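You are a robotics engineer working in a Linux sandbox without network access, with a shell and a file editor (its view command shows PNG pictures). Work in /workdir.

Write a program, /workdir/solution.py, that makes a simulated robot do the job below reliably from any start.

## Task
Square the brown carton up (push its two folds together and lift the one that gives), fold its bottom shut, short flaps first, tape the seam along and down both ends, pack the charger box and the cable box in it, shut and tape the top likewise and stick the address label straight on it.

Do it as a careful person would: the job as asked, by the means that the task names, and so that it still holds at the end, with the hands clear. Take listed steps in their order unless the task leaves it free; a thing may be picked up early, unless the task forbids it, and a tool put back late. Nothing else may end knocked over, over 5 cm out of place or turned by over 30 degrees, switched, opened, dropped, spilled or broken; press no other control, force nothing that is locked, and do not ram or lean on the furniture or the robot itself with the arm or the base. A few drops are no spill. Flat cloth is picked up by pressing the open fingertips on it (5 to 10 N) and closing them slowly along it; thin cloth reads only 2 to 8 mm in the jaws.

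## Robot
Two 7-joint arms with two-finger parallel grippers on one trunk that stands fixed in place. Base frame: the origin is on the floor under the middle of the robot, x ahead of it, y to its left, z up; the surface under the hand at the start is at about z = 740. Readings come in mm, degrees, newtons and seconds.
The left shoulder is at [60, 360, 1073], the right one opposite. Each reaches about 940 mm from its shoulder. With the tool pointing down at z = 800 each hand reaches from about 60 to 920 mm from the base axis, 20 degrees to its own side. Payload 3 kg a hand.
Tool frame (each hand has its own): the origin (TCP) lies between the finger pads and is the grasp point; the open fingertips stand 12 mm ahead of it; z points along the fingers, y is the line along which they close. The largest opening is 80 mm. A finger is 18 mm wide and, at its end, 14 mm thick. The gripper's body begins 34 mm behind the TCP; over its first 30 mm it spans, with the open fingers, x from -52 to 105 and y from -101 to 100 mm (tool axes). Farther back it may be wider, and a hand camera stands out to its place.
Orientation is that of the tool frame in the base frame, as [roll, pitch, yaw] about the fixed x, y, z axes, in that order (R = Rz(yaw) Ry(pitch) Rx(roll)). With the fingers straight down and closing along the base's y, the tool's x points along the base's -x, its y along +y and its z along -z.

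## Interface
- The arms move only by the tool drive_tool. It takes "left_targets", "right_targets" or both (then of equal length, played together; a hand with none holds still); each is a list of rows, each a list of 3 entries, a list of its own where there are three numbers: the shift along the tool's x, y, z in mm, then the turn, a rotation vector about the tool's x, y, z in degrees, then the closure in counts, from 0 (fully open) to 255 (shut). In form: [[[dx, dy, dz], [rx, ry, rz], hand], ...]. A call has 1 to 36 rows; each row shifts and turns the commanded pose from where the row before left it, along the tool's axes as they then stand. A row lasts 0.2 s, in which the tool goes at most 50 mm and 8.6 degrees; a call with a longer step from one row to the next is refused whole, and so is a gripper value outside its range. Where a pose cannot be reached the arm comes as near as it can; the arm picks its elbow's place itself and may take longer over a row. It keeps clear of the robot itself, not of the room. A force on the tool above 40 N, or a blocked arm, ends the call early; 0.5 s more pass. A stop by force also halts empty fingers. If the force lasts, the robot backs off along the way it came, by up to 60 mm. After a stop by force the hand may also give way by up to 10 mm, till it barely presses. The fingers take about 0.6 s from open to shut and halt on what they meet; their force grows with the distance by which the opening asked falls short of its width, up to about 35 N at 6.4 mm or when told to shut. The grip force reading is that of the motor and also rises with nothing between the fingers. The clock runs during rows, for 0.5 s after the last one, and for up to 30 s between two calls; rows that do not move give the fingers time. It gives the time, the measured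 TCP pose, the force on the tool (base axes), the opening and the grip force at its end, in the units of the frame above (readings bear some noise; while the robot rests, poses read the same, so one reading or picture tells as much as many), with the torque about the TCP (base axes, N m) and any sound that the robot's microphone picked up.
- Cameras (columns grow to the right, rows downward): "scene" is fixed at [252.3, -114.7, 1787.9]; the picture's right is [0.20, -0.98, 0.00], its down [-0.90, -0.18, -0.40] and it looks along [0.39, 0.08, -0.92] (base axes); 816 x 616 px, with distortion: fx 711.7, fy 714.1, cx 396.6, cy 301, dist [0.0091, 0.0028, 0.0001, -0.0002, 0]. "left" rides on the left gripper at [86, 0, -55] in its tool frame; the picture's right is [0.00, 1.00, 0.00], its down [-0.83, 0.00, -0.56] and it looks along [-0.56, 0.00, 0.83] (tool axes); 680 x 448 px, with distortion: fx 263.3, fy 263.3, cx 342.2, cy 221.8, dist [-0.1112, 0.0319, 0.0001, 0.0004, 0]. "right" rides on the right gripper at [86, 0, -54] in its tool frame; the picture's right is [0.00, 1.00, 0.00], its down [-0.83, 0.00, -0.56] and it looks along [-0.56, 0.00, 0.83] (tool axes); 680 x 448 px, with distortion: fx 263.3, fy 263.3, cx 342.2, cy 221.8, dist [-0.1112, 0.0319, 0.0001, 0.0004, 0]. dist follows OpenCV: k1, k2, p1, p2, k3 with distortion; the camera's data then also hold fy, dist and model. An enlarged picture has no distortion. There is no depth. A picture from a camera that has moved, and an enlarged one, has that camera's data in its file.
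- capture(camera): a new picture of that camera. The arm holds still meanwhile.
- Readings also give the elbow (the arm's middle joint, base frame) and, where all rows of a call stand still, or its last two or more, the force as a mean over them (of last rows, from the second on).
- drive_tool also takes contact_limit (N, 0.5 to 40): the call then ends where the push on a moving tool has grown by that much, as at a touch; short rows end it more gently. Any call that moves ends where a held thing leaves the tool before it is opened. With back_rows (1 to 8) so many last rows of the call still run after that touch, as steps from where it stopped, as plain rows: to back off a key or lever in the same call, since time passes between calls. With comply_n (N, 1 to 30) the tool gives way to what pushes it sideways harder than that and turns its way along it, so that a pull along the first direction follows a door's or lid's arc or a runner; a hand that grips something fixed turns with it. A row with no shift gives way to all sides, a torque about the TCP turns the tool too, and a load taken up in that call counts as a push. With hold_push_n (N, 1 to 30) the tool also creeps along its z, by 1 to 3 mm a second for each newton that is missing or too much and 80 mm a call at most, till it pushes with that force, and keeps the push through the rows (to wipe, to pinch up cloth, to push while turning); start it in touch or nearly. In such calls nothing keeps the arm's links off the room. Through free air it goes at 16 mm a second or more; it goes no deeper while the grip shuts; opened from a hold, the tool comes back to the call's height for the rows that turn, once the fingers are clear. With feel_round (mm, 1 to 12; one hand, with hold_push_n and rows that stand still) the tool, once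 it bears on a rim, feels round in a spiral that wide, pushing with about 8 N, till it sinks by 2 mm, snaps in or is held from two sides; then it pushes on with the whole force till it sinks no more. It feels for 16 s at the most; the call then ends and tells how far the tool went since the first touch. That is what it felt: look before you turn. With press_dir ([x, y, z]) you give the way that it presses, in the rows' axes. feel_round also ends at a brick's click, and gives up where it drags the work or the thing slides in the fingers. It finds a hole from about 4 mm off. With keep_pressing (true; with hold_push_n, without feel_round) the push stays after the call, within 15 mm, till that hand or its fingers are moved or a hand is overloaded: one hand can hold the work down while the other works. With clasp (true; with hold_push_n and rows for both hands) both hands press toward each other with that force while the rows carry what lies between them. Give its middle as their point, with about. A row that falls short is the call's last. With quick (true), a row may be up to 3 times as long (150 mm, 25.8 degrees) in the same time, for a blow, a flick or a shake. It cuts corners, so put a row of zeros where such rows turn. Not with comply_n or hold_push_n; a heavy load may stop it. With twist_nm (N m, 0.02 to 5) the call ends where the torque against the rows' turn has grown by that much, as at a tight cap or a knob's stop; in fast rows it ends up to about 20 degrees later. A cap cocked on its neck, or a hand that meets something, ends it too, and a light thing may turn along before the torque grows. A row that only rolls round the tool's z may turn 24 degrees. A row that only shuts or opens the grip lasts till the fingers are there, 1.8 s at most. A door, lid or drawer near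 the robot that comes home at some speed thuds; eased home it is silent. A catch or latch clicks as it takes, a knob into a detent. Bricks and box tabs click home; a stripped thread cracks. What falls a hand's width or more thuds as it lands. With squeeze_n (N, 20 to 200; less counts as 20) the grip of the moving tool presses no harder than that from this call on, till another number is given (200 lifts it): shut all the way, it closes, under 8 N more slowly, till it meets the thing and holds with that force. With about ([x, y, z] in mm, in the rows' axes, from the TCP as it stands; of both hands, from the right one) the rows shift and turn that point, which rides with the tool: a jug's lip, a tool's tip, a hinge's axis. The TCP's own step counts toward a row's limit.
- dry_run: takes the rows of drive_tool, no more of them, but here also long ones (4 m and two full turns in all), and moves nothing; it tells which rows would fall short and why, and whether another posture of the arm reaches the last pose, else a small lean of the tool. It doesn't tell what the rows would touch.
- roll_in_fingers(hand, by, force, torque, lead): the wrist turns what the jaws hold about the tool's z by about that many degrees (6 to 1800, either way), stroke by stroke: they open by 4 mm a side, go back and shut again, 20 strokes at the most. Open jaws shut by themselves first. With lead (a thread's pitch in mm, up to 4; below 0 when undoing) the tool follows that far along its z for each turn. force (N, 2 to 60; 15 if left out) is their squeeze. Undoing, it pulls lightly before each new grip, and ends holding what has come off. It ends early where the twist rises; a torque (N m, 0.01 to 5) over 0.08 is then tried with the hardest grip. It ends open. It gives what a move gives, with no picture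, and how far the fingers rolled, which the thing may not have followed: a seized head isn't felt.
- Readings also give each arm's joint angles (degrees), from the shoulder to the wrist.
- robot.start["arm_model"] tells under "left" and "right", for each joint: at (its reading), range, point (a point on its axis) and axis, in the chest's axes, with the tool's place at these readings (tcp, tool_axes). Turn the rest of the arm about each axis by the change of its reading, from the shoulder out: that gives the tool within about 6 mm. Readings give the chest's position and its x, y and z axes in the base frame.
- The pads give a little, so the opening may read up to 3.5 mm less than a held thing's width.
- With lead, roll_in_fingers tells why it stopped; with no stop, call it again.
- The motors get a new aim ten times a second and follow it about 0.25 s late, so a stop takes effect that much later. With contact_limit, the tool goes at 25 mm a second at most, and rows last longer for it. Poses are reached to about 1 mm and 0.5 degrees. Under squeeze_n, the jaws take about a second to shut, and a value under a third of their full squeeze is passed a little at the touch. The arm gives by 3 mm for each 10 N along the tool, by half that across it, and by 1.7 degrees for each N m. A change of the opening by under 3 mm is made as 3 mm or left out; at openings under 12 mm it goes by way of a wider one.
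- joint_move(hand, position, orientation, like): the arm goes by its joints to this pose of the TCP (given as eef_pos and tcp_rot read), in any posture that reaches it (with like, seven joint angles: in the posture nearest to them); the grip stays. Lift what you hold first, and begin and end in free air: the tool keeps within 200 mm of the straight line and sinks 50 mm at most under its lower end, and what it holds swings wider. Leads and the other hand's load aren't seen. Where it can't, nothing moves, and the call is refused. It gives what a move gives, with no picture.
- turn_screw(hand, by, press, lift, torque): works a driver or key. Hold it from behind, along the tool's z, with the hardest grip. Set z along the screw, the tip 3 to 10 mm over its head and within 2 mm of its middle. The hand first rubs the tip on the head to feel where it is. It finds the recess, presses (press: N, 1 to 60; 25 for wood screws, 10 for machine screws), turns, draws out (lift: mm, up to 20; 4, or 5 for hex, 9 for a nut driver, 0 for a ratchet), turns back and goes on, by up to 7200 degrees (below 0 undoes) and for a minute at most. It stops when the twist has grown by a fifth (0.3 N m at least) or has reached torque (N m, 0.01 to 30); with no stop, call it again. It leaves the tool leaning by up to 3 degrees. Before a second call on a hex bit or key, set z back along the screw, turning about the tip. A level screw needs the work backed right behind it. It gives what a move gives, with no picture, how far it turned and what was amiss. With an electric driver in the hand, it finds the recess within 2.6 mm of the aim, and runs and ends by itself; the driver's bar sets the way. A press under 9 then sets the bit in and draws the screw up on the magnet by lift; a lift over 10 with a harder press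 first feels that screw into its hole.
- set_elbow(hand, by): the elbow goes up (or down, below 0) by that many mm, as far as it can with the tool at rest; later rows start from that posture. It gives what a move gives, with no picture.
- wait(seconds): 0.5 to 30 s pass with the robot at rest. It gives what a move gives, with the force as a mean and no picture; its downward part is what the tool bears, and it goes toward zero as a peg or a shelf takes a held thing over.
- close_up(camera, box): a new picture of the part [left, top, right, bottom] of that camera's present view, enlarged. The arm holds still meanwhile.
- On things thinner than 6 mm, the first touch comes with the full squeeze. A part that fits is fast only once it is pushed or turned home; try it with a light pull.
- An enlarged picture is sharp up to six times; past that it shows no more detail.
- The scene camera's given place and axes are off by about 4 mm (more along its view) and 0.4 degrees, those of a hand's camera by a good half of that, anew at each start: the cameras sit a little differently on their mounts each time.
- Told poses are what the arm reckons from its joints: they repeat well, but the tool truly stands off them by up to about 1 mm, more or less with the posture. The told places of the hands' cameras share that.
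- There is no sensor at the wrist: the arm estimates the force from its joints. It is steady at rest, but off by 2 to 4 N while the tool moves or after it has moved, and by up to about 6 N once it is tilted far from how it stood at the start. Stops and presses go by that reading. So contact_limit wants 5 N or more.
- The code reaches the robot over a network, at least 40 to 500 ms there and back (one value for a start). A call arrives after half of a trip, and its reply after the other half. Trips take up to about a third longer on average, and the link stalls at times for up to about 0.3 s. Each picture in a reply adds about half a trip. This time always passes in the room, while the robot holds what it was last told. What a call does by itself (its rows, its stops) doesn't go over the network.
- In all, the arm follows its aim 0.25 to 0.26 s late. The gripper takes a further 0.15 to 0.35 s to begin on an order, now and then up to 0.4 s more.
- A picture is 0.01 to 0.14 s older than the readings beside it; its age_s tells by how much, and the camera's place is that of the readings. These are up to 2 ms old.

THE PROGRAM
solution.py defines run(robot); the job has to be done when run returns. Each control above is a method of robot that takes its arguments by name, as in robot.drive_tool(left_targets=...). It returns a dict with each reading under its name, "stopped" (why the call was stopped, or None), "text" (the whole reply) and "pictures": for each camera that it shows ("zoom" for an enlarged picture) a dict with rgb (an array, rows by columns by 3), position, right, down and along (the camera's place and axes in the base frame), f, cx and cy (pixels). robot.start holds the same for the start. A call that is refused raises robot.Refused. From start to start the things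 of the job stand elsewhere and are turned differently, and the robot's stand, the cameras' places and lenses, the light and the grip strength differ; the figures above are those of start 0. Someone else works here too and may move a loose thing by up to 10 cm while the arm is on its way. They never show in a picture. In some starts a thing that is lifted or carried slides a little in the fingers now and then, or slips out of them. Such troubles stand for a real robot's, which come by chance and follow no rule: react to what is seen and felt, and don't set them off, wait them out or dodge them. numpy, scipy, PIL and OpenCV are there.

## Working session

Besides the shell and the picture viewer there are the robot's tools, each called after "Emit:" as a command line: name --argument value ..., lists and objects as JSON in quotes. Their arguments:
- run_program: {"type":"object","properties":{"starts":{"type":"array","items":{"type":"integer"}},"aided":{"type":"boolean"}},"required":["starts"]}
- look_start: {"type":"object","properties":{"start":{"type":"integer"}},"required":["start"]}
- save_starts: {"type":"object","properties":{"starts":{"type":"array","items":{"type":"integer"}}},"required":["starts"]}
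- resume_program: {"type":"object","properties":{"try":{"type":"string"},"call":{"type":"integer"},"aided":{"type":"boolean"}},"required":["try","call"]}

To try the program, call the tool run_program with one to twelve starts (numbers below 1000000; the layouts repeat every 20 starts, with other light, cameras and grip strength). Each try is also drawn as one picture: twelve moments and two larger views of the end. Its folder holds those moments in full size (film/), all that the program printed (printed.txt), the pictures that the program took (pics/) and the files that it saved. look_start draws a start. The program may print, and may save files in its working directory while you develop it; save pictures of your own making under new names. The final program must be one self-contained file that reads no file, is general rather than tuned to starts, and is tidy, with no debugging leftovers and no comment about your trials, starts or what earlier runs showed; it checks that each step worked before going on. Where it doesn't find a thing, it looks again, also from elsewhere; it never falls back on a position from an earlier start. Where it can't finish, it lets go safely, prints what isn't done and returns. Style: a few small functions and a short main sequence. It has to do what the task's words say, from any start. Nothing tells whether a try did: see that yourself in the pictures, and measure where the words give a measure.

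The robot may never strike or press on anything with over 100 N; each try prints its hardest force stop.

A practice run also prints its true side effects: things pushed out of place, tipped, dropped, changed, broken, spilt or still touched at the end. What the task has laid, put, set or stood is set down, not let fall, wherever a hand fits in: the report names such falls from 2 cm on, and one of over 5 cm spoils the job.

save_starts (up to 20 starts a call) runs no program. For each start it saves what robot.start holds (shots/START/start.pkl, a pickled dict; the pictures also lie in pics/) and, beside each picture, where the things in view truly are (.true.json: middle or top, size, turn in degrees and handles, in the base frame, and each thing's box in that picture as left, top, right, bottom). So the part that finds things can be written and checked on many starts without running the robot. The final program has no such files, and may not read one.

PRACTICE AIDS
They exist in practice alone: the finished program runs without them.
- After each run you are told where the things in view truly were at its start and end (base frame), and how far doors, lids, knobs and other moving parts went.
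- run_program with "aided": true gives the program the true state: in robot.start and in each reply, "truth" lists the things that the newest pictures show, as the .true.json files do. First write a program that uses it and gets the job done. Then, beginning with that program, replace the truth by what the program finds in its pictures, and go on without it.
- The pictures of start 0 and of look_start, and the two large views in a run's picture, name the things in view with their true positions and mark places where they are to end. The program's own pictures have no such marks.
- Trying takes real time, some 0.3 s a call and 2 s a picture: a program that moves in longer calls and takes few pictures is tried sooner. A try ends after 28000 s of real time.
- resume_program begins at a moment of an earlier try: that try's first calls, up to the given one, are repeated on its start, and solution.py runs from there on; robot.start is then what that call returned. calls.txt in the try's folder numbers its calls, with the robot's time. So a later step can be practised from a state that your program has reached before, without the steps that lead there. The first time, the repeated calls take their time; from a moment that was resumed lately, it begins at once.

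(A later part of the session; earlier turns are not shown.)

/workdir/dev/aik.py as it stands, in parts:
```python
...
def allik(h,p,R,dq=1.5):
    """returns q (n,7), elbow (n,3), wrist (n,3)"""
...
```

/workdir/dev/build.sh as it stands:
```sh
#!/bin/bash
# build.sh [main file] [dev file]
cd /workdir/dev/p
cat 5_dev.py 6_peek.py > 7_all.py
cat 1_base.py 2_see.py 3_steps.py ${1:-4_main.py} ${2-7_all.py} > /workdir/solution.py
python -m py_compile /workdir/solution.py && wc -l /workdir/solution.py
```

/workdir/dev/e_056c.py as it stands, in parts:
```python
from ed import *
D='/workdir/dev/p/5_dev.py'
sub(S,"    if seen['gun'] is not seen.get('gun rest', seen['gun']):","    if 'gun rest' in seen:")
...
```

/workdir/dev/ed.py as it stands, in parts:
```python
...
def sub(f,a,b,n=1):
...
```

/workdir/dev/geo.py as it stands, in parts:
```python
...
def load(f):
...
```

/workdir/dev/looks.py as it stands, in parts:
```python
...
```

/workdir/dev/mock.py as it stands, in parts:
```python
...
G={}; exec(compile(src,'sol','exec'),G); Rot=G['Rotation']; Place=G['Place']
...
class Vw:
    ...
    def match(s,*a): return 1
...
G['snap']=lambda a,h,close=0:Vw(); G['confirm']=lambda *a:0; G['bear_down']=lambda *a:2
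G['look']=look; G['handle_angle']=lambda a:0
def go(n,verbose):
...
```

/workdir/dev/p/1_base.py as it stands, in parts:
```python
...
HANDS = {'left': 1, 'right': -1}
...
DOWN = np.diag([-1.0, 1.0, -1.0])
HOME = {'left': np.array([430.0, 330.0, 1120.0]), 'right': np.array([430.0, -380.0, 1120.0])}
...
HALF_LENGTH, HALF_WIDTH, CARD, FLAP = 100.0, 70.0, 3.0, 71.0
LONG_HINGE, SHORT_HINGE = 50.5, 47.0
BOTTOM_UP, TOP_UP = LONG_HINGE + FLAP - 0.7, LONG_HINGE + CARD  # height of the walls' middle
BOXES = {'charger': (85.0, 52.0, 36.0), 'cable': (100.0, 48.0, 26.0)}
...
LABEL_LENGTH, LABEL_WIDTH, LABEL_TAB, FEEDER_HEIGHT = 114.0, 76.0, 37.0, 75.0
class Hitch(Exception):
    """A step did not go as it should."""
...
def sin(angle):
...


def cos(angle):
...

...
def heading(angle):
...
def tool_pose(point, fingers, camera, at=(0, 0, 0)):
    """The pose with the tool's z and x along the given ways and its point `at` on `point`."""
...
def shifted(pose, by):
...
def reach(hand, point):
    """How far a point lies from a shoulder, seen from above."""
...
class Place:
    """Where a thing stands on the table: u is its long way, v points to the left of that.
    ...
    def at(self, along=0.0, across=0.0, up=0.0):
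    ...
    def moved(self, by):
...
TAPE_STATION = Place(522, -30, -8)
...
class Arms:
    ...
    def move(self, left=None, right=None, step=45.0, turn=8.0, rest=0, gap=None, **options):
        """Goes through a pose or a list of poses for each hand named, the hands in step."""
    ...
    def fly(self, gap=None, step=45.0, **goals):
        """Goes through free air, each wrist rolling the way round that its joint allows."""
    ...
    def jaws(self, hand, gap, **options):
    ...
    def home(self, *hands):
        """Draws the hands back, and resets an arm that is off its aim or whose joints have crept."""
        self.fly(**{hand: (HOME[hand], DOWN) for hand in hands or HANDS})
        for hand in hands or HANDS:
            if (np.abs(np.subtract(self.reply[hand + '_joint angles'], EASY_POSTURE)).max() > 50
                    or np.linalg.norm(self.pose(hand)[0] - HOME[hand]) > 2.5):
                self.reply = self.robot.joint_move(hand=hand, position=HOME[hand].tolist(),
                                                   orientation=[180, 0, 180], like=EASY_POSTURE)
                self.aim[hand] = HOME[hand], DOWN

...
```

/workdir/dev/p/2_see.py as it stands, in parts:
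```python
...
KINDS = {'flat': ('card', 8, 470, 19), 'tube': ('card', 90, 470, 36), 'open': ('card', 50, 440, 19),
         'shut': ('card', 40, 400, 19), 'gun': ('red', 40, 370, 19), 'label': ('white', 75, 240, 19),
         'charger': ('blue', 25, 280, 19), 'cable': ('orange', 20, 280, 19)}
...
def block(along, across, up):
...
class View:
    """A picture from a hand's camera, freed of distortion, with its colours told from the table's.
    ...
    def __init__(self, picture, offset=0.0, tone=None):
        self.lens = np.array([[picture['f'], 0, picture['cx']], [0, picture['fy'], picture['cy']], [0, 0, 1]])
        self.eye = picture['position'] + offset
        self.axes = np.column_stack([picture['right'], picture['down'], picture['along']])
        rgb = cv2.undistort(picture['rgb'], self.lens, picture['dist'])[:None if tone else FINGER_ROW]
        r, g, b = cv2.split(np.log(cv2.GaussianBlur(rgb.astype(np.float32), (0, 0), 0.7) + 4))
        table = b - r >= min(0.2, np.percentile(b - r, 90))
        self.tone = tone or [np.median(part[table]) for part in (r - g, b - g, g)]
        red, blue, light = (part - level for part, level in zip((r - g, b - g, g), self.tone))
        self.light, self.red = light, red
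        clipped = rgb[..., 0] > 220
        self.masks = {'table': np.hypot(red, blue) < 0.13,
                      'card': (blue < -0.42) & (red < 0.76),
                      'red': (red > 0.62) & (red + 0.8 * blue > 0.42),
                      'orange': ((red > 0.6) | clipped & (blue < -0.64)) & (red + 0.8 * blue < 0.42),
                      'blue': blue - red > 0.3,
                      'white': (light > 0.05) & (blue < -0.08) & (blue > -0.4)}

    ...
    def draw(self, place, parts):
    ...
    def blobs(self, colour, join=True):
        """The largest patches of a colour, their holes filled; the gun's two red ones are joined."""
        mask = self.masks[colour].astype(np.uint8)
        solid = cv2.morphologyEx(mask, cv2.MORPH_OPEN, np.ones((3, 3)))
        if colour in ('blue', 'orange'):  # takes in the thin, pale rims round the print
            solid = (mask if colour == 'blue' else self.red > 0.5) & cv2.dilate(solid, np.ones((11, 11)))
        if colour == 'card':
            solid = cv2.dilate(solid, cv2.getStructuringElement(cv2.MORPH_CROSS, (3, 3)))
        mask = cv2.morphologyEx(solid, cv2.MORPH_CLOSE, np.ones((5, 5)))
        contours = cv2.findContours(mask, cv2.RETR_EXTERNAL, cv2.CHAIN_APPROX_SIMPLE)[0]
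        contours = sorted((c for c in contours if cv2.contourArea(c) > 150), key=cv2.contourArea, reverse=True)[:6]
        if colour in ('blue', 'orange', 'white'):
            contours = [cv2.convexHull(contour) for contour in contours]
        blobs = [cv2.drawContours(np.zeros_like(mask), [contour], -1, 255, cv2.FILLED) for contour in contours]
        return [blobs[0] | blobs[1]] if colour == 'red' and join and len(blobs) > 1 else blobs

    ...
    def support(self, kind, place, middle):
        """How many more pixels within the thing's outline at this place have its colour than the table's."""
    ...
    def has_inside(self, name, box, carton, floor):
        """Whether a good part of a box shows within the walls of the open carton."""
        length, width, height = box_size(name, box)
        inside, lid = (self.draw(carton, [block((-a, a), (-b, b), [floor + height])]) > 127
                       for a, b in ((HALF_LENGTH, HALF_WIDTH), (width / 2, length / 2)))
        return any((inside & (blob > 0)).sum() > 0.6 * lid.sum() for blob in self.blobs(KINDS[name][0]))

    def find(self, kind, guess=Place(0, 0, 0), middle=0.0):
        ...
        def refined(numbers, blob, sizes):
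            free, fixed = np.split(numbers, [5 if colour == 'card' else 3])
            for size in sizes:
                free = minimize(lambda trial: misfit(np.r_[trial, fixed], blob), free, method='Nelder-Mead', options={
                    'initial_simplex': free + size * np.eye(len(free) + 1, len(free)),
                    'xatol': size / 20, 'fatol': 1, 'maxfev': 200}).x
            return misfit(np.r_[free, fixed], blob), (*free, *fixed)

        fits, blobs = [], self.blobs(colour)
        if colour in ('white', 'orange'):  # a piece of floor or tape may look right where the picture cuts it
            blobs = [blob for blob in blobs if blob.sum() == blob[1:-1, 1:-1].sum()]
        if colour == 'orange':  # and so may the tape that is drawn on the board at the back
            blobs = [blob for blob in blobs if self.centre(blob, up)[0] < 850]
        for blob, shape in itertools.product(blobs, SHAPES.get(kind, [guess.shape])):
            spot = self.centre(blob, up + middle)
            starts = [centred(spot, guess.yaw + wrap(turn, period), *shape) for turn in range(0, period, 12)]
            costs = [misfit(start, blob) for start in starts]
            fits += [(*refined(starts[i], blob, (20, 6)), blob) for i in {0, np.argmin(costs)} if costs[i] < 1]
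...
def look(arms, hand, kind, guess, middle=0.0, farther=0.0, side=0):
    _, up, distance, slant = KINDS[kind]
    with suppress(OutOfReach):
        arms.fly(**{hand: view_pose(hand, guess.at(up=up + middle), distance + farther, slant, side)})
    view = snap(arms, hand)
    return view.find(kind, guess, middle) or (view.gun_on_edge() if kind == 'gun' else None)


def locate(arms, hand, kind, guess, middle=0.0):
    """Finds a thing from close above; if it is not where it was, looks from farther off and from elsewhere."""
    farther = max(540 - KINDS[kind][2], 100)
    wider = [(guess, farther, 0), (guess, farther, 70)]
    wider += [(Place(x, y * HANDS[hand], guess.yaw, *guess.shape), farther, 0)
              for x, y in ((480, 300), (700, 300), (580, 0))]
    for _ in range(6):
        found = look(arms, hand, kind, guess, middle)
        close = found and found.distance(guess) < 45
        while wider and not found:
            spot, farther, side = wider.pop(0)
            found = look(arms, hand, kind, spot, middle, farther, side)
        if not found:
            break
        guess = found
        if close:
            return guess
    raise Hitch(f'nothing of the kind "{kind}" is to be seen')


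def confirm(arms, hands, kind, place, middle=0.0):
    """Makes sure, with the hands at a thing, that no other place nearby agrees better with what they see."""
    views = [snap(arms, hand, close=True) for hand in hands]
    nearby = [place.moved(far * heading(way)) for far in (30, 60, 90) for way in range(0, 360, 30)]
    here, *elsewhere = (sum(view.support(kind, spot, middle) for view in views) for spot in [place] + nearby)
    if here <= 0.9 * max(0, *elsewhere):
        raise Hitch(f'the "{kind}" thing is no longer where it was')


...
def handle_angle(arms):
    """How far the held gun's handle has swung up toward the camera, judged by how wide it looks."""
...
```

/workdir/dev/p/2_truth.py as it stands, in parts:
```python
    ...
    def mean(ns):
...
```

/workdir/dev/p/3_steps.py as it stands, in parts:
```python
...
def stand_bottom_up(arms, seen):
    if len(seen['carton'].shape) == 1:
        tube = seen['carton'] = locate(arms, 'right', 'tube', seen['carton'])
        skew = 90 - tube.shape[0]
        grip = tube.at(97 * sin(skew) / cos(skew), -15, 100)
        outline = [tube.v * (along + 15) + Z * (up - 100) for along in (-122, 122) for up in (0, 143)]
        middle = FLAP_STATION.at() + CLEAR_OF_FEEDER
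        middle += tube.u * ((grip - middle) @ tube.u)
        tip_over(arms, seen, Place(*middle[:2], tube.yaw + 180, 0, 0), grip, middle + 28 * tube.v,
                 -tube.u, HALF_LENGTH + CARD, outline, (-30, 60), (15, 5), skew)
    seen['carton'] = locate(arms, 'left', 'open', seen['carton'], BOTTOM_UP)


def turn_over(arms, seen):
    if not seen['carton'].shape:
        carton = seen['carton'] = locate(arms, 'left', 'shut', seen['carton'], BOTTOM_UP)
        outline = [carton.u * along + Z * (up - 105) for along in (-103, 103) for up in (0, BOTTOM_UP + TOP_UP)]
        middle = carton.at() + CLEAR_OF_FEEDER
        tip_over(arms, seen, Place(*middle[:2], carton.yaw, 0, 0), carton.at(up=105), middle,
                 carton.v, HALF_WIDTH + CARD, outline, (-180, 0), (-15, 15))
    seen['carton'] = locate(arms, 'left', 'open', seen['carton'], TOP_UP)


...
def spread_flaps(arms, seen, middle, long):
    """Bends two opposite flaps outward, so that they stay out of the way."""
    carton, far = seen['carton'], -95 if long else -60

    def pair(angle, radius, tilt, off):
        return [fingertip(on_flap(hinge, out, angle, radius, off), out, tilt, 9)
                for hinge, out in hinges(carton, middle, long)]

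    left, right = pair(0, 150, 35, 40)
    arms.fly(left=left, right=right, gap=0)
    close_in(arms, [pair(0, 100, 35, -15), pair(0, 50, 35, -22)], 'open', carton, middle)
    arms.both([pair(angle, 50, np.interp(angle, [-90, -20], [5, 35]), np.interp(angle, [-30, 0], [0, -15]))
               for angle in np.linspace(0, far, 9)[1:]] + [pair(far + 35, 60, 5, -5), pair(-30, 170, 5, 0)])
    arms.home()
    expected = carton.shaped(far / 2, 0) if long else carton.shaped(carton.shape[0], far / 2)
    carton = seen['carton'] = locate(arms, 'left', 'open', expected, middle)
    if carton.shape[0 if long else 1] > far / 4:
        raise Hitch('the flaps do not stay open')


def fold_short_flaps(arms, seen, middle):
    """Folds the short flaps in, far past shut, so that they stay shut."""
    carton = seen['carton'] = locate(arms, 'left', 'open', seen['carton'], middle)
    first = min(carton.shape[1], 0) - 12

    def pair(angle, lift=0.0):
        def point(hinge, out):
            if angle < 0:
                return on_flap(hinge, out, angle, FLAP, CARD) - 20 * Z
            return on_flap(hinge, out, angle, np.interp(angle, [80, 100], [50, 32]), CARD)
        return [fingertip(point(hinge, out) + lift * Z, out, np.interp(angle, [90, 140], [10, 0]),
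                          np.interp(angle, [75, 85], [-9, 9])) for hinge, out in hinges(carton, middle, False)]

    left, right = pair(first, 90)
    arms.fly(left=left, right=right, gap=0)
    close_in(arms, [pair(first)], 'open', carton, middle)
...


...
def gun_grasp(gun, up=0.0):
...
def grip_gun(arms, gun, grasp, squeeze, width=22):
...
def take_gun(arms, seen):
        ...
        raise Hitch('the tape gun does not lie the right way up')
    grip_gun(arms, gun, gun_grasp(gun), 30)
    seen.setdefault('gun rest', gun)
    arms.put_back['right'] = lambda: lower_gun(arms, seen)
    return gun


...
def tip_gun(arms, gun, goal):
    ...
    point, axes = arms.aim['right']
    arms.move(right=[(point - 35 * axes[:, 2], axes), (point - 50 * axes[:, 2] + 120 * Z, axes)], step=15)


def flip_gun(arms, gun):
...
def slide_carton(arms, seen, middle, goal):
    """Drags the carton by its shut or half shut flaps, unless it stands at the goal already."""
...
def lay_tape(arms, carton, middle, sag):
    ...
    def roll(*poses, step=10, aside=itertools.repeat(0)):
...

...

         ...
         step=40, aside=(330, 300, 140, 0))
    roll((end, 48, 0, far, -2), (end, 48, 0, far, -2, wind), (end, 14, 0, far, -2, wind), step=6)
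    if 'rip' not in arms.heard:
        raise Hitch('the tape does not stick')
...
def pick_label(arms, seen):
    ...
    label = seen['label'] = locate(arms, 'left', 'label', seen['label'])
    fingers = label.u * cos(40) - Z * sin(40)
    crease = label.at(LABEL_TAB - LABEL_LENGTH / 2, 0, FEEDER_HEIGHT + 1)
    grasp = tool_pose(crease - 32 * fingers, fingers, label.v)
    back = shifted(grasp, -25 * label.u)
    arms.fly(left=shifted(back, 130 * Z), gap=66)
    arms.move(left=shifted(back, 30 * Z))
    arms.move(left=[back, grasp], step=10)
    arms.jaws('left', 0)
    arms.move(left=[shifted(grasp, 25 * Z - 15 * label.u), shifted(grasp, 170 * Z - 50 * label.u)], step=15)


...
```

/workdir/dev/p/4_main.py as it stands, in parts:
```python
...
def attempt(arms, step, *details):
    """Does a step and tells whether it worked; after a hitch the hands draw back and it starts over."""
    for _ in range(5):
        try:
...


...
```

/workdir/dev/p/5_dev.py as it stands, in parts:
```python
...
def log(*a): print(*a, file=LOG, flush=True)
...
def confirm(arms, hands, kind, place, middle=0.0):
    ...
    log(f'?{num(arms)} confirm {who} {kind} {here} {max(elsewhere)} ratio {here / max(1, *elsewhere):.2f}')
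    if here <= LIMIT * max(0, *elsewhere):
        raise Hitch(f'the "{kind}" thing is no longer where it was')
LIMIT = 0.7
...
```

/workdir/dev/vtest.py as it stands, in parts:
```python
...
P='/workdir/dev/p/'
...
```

View /workdir/pics/m.png

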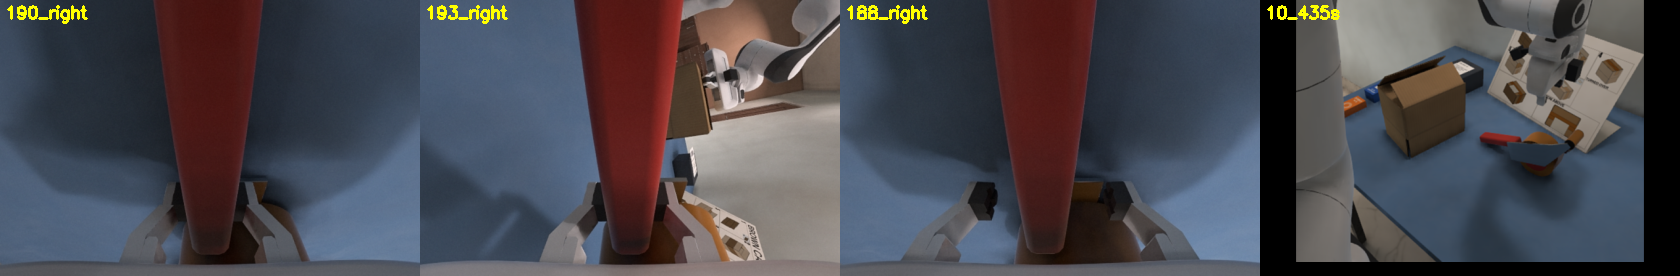

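```bash
cd /workdir/dev; cat > t28.py <<'E'
from vtest import *
import re
R={}
for f in sorted(sum([glob.glob(f'/workdir/runs/{r}*/log.txt') for r in sys.argv[1:]],[])):
    n=None
    for l in open(f):
        m=re.match(r'[@#](\d+) ',l)
        if m: n=int(m[1])
        if l.startswith('@') and ' open ' in l and 'NONE' not in l: carton=Place(*eval(l.split()[4]))
        if l.startswith('  inside'):
            name,res=l.split()[1],l.split()[-1]
            try: d=pickle.load(open(f[:-7]+f'look_{n+1:03d}.pkl','rb'))
            except Exception as e: continue
            v=View(d['pic'],d['offset']); floor=TOP_UP-SHORT_HINGE+1.5+(36 if name=='cable' else 0); L,W,H=BOXES[name]
            inside,lid=(v.draw(carton,[block((-a,a),(-b,b),[floor+H])])>127 for a,b in ((HALF_LENGTH,HALF_WIDTH),(W/2,L/2)))
            mk=v.masks[KINDS[name][0]]
            o=[(inside&mk&c).sum()/lid.sum() for c in (True,v.light>-1.2,v.light>-.9,v.red>.72 if name=='cable' else True)]
            R.setdefault((name,res=='True' and '213/' not in f or res=='True' and name!='cable'),[]).append((o,f[14:-8]))
for k,a in R.items():
    o=np.array([x[0] for x in a]); print(k,len(a),'min',o.min(0).round(2),'max',o.max(0).round(2))
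E
python t28.py 057 060 064
```

```text
('charger', False) 18 min [0. 0. 0. 0.] max [0. 0. 0. 0.]
('charger', True) 16 min [0.5 0.5 0.5 0.5] max [0.7 0.7 0.6 0.7]
('cable', False) 16 min [0. 0. 0. 0.] max [0.4 0.1 0.  0. ]
('cable', True) 15 min [1.1 0.8 0.8 0.7] max [1.8 1.1 1.  1. ]
```

```bash
cd /workdir/dev; python - <<'E'
from ed import *
sub(V,"return any((inside & (blob > 0)).sum() > 0.6 * lid.sum() for blob in self.blobs(KINDS[name][0]))",
      "return (inside & self.masks[KINDS[name][0]] & (self.light > -1.1)).sum() > 0.35 * lid.sum()")
sub(V,"""                      'white': (light > 0.05) & (blue < -0.08) & (blue > -0.4)}""",
"""                      'white': (light > 0.3) & (blue < -0.08) & (blue > -0.4),
                      'shaded white': (light > 0.05) & (blue < -0.08) & (blue > -0.4)}""")
sub(V,"if colour in ('blue', 'orange', 'white'):","if colour not in ('card', 'red'):")
sub(V,"fits, blobs = [], self.blobs(colour)\n","fits, blobs = [], self.blobs(colour) + (self.blobs('shaded white') if colour == 'white' else [])\n")
sub(B,"""        self.fly(**{hand: (HOME[hand], DOWN) for hand in hands or HANDS})
""","""        with suppress(OutOfReach):
            self.fly(**{hand: (HOME[hand], DOWN) for hand in hands or HANDS})
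""")
sub(S,"""    arms.move(right=[(point - 35 * axes[:, 2], axes), (point - 50 * axes[:, 2] + 120 * Z, axes)], step=15)
""","""    arms.move(right=[(point - 35 * axes[:, 2], axes), (point - 50 * axes[:, 2] + 120 * Z, axes)], step=15)
    arms.home('right')
""")
sub(S,"""    fingers = label.u * cos(40) - Z * sin(40)
""","""    slope = np.interp(reach('left', label.at()), [670, 730], [50, 40])  # nearer, the wrist can't bend up as far
    fingers = label.u * cos(slope) - Z * sin(slope)
""")
sub(S,"arms.fly(left=shifted(back, 130 * Z), gap=66)","arms.fly(left=shifted(back, 130 * Z), gap=np.interp(slope, [40, 50], [66, 80]))")
sub(S,"""    roll((end, 48, 0, far, -2), (end, 48, 0, far, -2, wind), (end, 14, 0, far, -2, wind), step=6)
""","""    more = np.interp(arms.reply['right_grip_force'], [22, 32], [7, 2])  # weak jaws are a softer spring
    roll((end, 48, 0, far, -2), (end, 48, 0, far, -2, wind + more), (end, 14, 0, far, -2, wind + more), step=6)
""")
E
grep -n "white'" p_bak_060/2_see.py | head -3
cat > t29.py <<'E'
from vtest import *
from multiprocessing import Pool
def ratio(views,kind,place,middle):
    nearby=[place.moved(far*heading(way)) for far in (30,60,90) for way in range(0,360,30)]
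    here,*e=(sum(v.support(kind,s,middle) for v in views) for s in [place]+nearby); return here/max(1,*e)
def one(f):
    d=pickle.load(open(f,'rb')); views=[View(s['pic'],s['offset'],s['tone']) for s in d['shots']]; p=Place(*d['place']); r=ratio(views,d['kind'],p,d['middle'])
    return (d['who'],d['kind']),r,[[ratio(views,d['kind'],p.moved(far*heading(w)),d['middle']) for w in range(15,360,60)] for far in (30,55)]
with Pool(2) as P: R=P.map(one,sorted(glob.glob('/workdir/runs/064_start2[01][0239]/conf_*.pkl')))
A={}
for k,r,s in R:
    if r>.7: A.setdefault(k,[]).append((r,s))
for k,a in sorted(A.items()):
    s=np.array([x[1] for x in a]); print(*k,len(a),'true min %.2f'%min(x[0] for x in a),'| 30mm: max %.2f frac>.9 %.2f'%(s[:,0].max(),(s[:,0]>.9).mean()),'| 55mm: max %.2f >.9 %.2f >.7 %.2f'%(s[:,1].max(),(s[:,1]>.9).mean(),(s[:,1]>.7).mean()))
E
time OMP_NUM_THREADS=1 python t29.py
```

```text
8:         'shut': ('card', 40, 400, 19), 'gun': ('red', 40, 370, 19), 'label': ('white', 75, 240, 19),
70:                      'white': (light > 0.3) & (blue < -0.08) & (blue > -0.4)}
103:        if colour in ('blue', 'orange', 'white'):
fold_long_flaps open 13 true min 1.09 | 30mm: max 0.89 frac>.9 0.00 | 55mm: max 0.81 >.9 0.00 >.7 0.12
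fold_short_flaps open 11 true min 1.18 | 30mm: max 0.84 frac>.9 0.00 | 55mm: max 0.71 >.9 0.00 >.7 0.02
pick_box cable 10 true min 1.97 | 30mm: max 0.54 frac>.9 0.00 | 55mm: max 0.27 >.9 0.00 >.7 0.00
pick_box charger 12 true min 2.02 | 30mm: max 0.59 frac>.9 0.00 | 55mm: max 0.24 >.9 0.00 >.7 0.00
return_gun gun 12 true min 1.05 | 30mm: max 1.12 frac>.9 0.12 | 55mm: max 1.05 >.9 0.06 >.7 0.07
slide_gun gun 3 true min 1.92 | 30mm: max 1.22 frac>.9 0.06 | 55mm: max 1.71 >.9 0.06 >.7 0.06
spread_flaps open 16 true min 1.08 | 30mm: max 0.93 frac>.9 0.14 | 55mm: max 0.91 >.9 0.03 >.7 0.90
square_up tube 6 true min 1.13 | 30mm: max 0.83 frac>.9 0.00 | 55mm: max 0.49 >.9 0.00 >.7 0.00
stick_label shut 6 true min 1.02 | 30mm: max 0.98 frac>.9 0.17 | 55mm: max 0.84 >.9 0.00 >.7 0.58
swing open 16 true min 1.02 | 30mm: max 0.98 frac>.9 0.23 | 55mm: max 0.96 >.9 0.09 >.7 0.34
take_gun gun 16 true min 1.00 | 30mm: max 1.81 frac>.9 0.15 | 55mm: max 1.64 >.9 0.09 >.7 0.11
tip_over shut 5 true min 1.10 | 30mm: max 0.92 frac>.9 0.17 | 55mm: max 0.84 >.9 0.00 >.7 1.00
tip_over tube 6 true min 1.02 | 30mm: max 0.95 frac>.9 0.17 | 55mm: max 0.89 >.9 0.00 >.7 0.50
real	0m48.706s
user	1m29.761s
sys	0m1.102s
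```

```bash
cd /workdir/dev; python - <<'E'
from ed import *
sub(V,"    if here <= 0.9 * max(0, *elsewhere):","    if here <= (0.9 if KINDS[kind][0] == 'card' else 0.7) * max(0, *elsewhere):")
sub('/workdir/dev/p/5_dev.py',"    if here <= LIMIT * max(0, *elsewhere):","    if here <= (0.9 if KINDS[kind][0] == 'card' else 0.7) * max(0, *elsewhere):")
sub(S,"""    grip_gun(arms, gun, gun_grasp(gun), 30)
""","""    grip_gun(arms, gun, gun_grasp(gun), 30)
    if handle_angle(arms) < -30:
        arms.jaws('right', 70)
        raise Hitch('the end of the handle is not under the camera')
""")
E
sed -i "s/G\['look'\]=look;/G['look']=look; G['tape_gaps']=lambda *a:0;/" mock.py
M0=14 python mock.py q 0 9 11 15 16 2 | grep -v "stand_bottom\|shut_and\|flip_gun\|The carton" | cut -c1-150;  python looks.py 064_start203:474 064_start203:510 060_start206:370 064_start203:514; python - <<'E'
from vtest import *
import json
for r in ('202','209','213'):
  o=[]
  for f in sorted(glob.glob(f'/workdir/runs/064_start{r}/pics/*_right.json')):
    d=json.load(open(f))
    if abs(d['position'][2]-821)<4 and d['position'][1]<-400:
        im=cv2.imread(f[:-4]+'png')[...,::-1]; band=im[70:90,int(d['cx'])::-1].astype(float); half=np.cumprod(band[...,0]>1.5*band[...,1:].max(axis=2),axis=1).sum(axis=1).mean()
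        o.append(round(np.degrees(np.arctan(0.64-0.145*d['f']/max(half,1))),1))
  print(r,o)
E
```

```text
layout 0 time 759
layout 9 time 757
layout 11 time 760
layout 15 time 760
layout 16 time 758
layout 2 time 774
064_start203:474 label [794.  61. -14.]
064_start203:510 label [794.  61. -14.]
060_start206:370 label [ 497. -107.   -3.]
064_start203:514 label [793.  61. -14.]
202 [np.float64(12.9), np.float64(10.4)]
209 [np.float64(8.0), np.float64(8.1), np.float64(10.7), np.float64(8.7)]
213 [np.float64(11.0), np.float64(6.1), np.float64(9.8), np.float64(4.1)]
```

```bash
cd /workdir/dev; cat > t27.py <<'E'
from vtest import *
import aik,warnings; warnings.simplefilter('ignore')
Ls=[(745,169,1),(876,153,11),(775,77,-7),(795,62,-14),(810,75,18),(857,233,21),(798,146,20),(804,49,-3),(802,161,0),(748,83,-3),(801,230,20),(700,161,-26),(798,35,0),(786,141,-15),(808,165,-31),(748,156,16),(759,140,-19),(860,173,-23),(836,187,17),(840,136,12),(700,240,-30),(690,200,0),(740,240,-25)]
for i,l in enumerate(Ls):
    label=Place(*l); slope=np.interp(reach('left', label.at()), [670, 730], [50, 40])
    fingers = label.u * cos(slope) - Z * sin(slope)
    crease = label.at(LABEL_TAB - LABEL_LENGTH / 2, 0, FEEDER_HEIGHT + 1)
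    p,M = tool_pose(crease - 32 * fingers-25*label.u, fingers, label.v)
    q,m,E,W=aik.allik('left',p,M,3); ok=(abs(q[:,4])<100)&(E[:,2]>900)
    print(i,f'r{reach("left",label.at()):.0f} s{slope:.0f} m{m[ok].max(initial=-1):.0f}',end=' | ')
E
python t27.py
```

```text
0 r711 s43 m7 | 1 r842 s40 m49 | 2 r769 s40 m8 | 3 r793 s40 m7 | 4 r802 s40 m52 | 5 r807 s40 m54 | 6 r768 s40 m47 | 7 r806 s40 m17 | 8 r768 s40 m8 | 9 r742 s40 m9 | 10 r752 s40 m47 | 11 r670 s50 m8 | 12 r806 s40 m38 | 13 r758 s40 m1 | 14 r773 s40 m10 | 15 r718 s42 m47 | 16 r733 s40 m-1 | 17 r822 s40 m12 | 18 r795 s40 m56 | 19 r812 s40 m53 | 20 r651 s50 m12 | 21 r650 s50 m8 | 22 r691 s47 m8 | 
```

```bash
cd /workdir/dev; sed -i "s/slope=np.interp(reach('left', label.at()), \[670, 730\], \[50, 40\])/slope=50/; s/    q,m,E,W=aik.allik('left',p,M,3); ok=(abs(q\[:,4\])<100)&(E\[:,2\]>900)/    q,m,E,W=aik.allik('left',p,M,3); ok=(abs(q[:,4])<100)\&(E[:,2]>900); q2,m2,E2,_=aik.allik('left',p+25*label.u+[-30,0,170],M,3)/; s/m{m\[ok\].max(initial=-1):.0f}'/m{m[ok].max(initial=-1):.0f} {m2[(abs(q2[:,4])<100)].max(initial=-1):.0f}'/" t27.py; python t27.py
```

```text
0 r711 s50 m16 52 | 1 r842 s50 m49 64 | 2 r769 s50 m44 60 | 3 r793 s50 m43 60 | 4 r802 s50 m53 71 | 5 r807 s50 m53 68 | 6 r768 s50 m56 69 | 7 r806 s50 m49 63 | 8 r768 s50 m45 59 | 9 r742 s50 m45 58 | 10 r752 s50 m57 63 | 11 r670 s50 m8 44 | 12 r806 s50 m53 64 | 13 r758 s50 m16 54 | 14 r773 s50 m34 51 | 15 r718 s50 m61 57 | 16 r733 s50 m13 54 | 17 r822 s50 m37 58 | 18 r795 s50 m53 68 | 19 r812 s50 m53 67 | 20 r651 s50 m12 41 | 21 r650 s50 m8 41 | 22 r691 s50 m13 48 | 
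```

```bash
cd /workdir/dev; python - <<'E'
from ed import *
sub(S,"""    slope = np.interp(reach('left', label.at()), [670, 730], [50, 40])  # nearer, the wrist can't bend up as far
    fingers = label.u * cos(slope) - Z * sin(slope)
""","""    fingers = label.u * cos(50) - Z * sin(50)
""")
sub(S,"arms.fly(left=shifted(back, 130 * Z), gap=np.interp(slope, [40, 50], [66, 80]))","arms.fly(left=shifted(back, 130 * Z), gap=80)")
sub(S,"""    arms.move(left=[back, grasp], step=10)
""","""    arms.move(left=[back, grasp], step=10, contact_limit=12)
    confirm(arms, ['left'], 'label', label)
""")
sub(S,"""    carton, far = seen['carton'], -95 if long else -60
""","""    carton = seen['carton'] = locate(arms, 'left', 'open', seen['carton'], middle)
    far = -95 if long else -60
""")
sub(S,"""    seen['carton'] = locate(arms, 'left', 'open', seen['carton'], BOTTOM_UP)


def turn_over""","""

def turn_over""") if 0 else None
sub(M,"range(5)","range(6)")
sub('/workdir/dev/p/5_dev.py',"    if here <= (0.9 if","    if kind != 'label' and here <= (0.9 if")
E
cat > mock2.py <<'E'
import sys; sys.argv=sys.argv[:1]
exec(open('/workdir/dev/mock.py').read())
heading=G['heading']; BU,TU=G['BOTTOM_UP'],G['TOP_UP']; TS,FS=G['TAPE_STATION'],G['FLAP_STATION']
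cases={'stand':(Place(488,-38,-104,88),G['stand_bottom_up']),'spreadB':(Place(472,-36,75,5,3),G['spread_flaps'],BU,True),'shortB':(Place(472,-36,73,-41,3),G['fold_short_flaps'],BU),'swingB':(Place(472,-36,73,-41,100),G['swing'],BU,TS),
 'turn':(Place(530,-31,-9),G['turn_over']),'spreadT':(Place(497,-31,-9,2,3),G['spread_flaps'],TU,True),'swingT':(Place(497,-31,-9,-42,3),G['swing'],TU,FS),'spreadS':(Place(505,-42,80,-42,3),G['spread_flaps'],TU,False),'shortT':(Place(505,-42,80,-42,-23),G['fold_short_flaps'],TU),'swingT2':(Place(505,-42,80,-42,100),G['swing'],TU,TS)}
for nm,(p,f,*a) in cases.items():
    o=[]
    for w in [None]+list(range(0,360,45)):
        r=R(11); A=G['Arms'](r); A.home(); r.log={}; seen=dict(r.seen,carton=p if w is None else p.moved(90*heading(w)))
        try: f(A,seen,*a)
        except G['Hitch'] as e: pass
        e=np.array([[v[0],v[3],v[4]] for v in r.log.values()]).min(0); o.append(f"{w}:m{e[0]:.0f}"+(f" feed{e[1]:.0f}" if e[1]<10 else '')+(f" board{e[2]:.0f}" if e[2]<0 else ''))
    print(nm,' | '.join(o))
E
python mock2.py
```

```text
stand None:m-1 feed9 | 0:m18 feed2 | 45:m20 | 90:m17 | 135:m9 | 180:m-1 | 225:m-1 | 270:m2 | 315:m13
spreadB None:m28 | 0:m-1 | 45:m-1 | 90:m16 | 135:m13 | 180:m20 | 225:m29 | 270:m32 | 315:m33
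shortB None:m26 | 0:m34 | 45:m34 | 90:m32 | 135:m23 | 180:m14 | 225:m13 | 270:m22 | 315:m33
swingB None:m32 | 0:m-1 | 45:m31 | 90:m32 | 135:m32 | 180:m32 | 225:m32 | 270:m32 | 315:m32
turn None:m21 feed8 | 0:m32 feed-21 | 45:m29 feed-12 | 90:m20 | 135:m11 | 180:m5 | 225:m13 | 270:m24 | 315:m31 feed3
spreadT None:m29 | 0:m34 | 45:m34 | 90:m31 | 135:m23 | 180:m15 | 225:m17 | 270:m27 | 315:m34
swingT None:m26 | 0:m34 | 45:m34 | 90:m33 | 135:m20 | 180:m12 | 225:m13 | 270:m24 | 315:m34
spreadS None:m28 | 0:m34 | 45:m34 | 90:m30 | 135:m20 | 180:m13 | 225:m15 | 270:m26 | 315:m34
shortT None:m30 | 0:m34 | 45:m34 | 90:m31 | 135:m25 | 180:m16 | 225:m17 | 270:m27 | 315:m34
swingT2 None:m31 | 0:m-1 | 45:m-1 | 90:m31 | 135:m31 | 180:m31 | 225:m31 | 270:m31 | 315:m-1
```

```bash
cd /workdir/dev; python - <<'E'
from ed import *
sub(S,"""        carton = seen['carton'] = locate(arms, 'left', 'shut', seen['carton'], BOTTOM_UP)
        outline""","""        carton = slide_carton(arms, seen, BOTTOM_UP, TAPE_STATION)
        outline""")
E
python mock.py q 11 | cut -c1-120 | head -4; ./build.sh; cp -r p p_bak_065
```

```text
The carton is packed, taped and labelled.
layout 11 time 763
  stand_bottom_up 807 right m7 807 [ 371. -132. 1070.] [  3. -50.  32. 167.  80.  42.  19.] tab175 feed332 board438
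  stand_bottom_up 700 right m-1 700 [ 430. -201.  908.] [  91.  -89. -101.  142.  149.  -16. -101.] tab45 feed364 board3
1370 /workdir/solution.py
```

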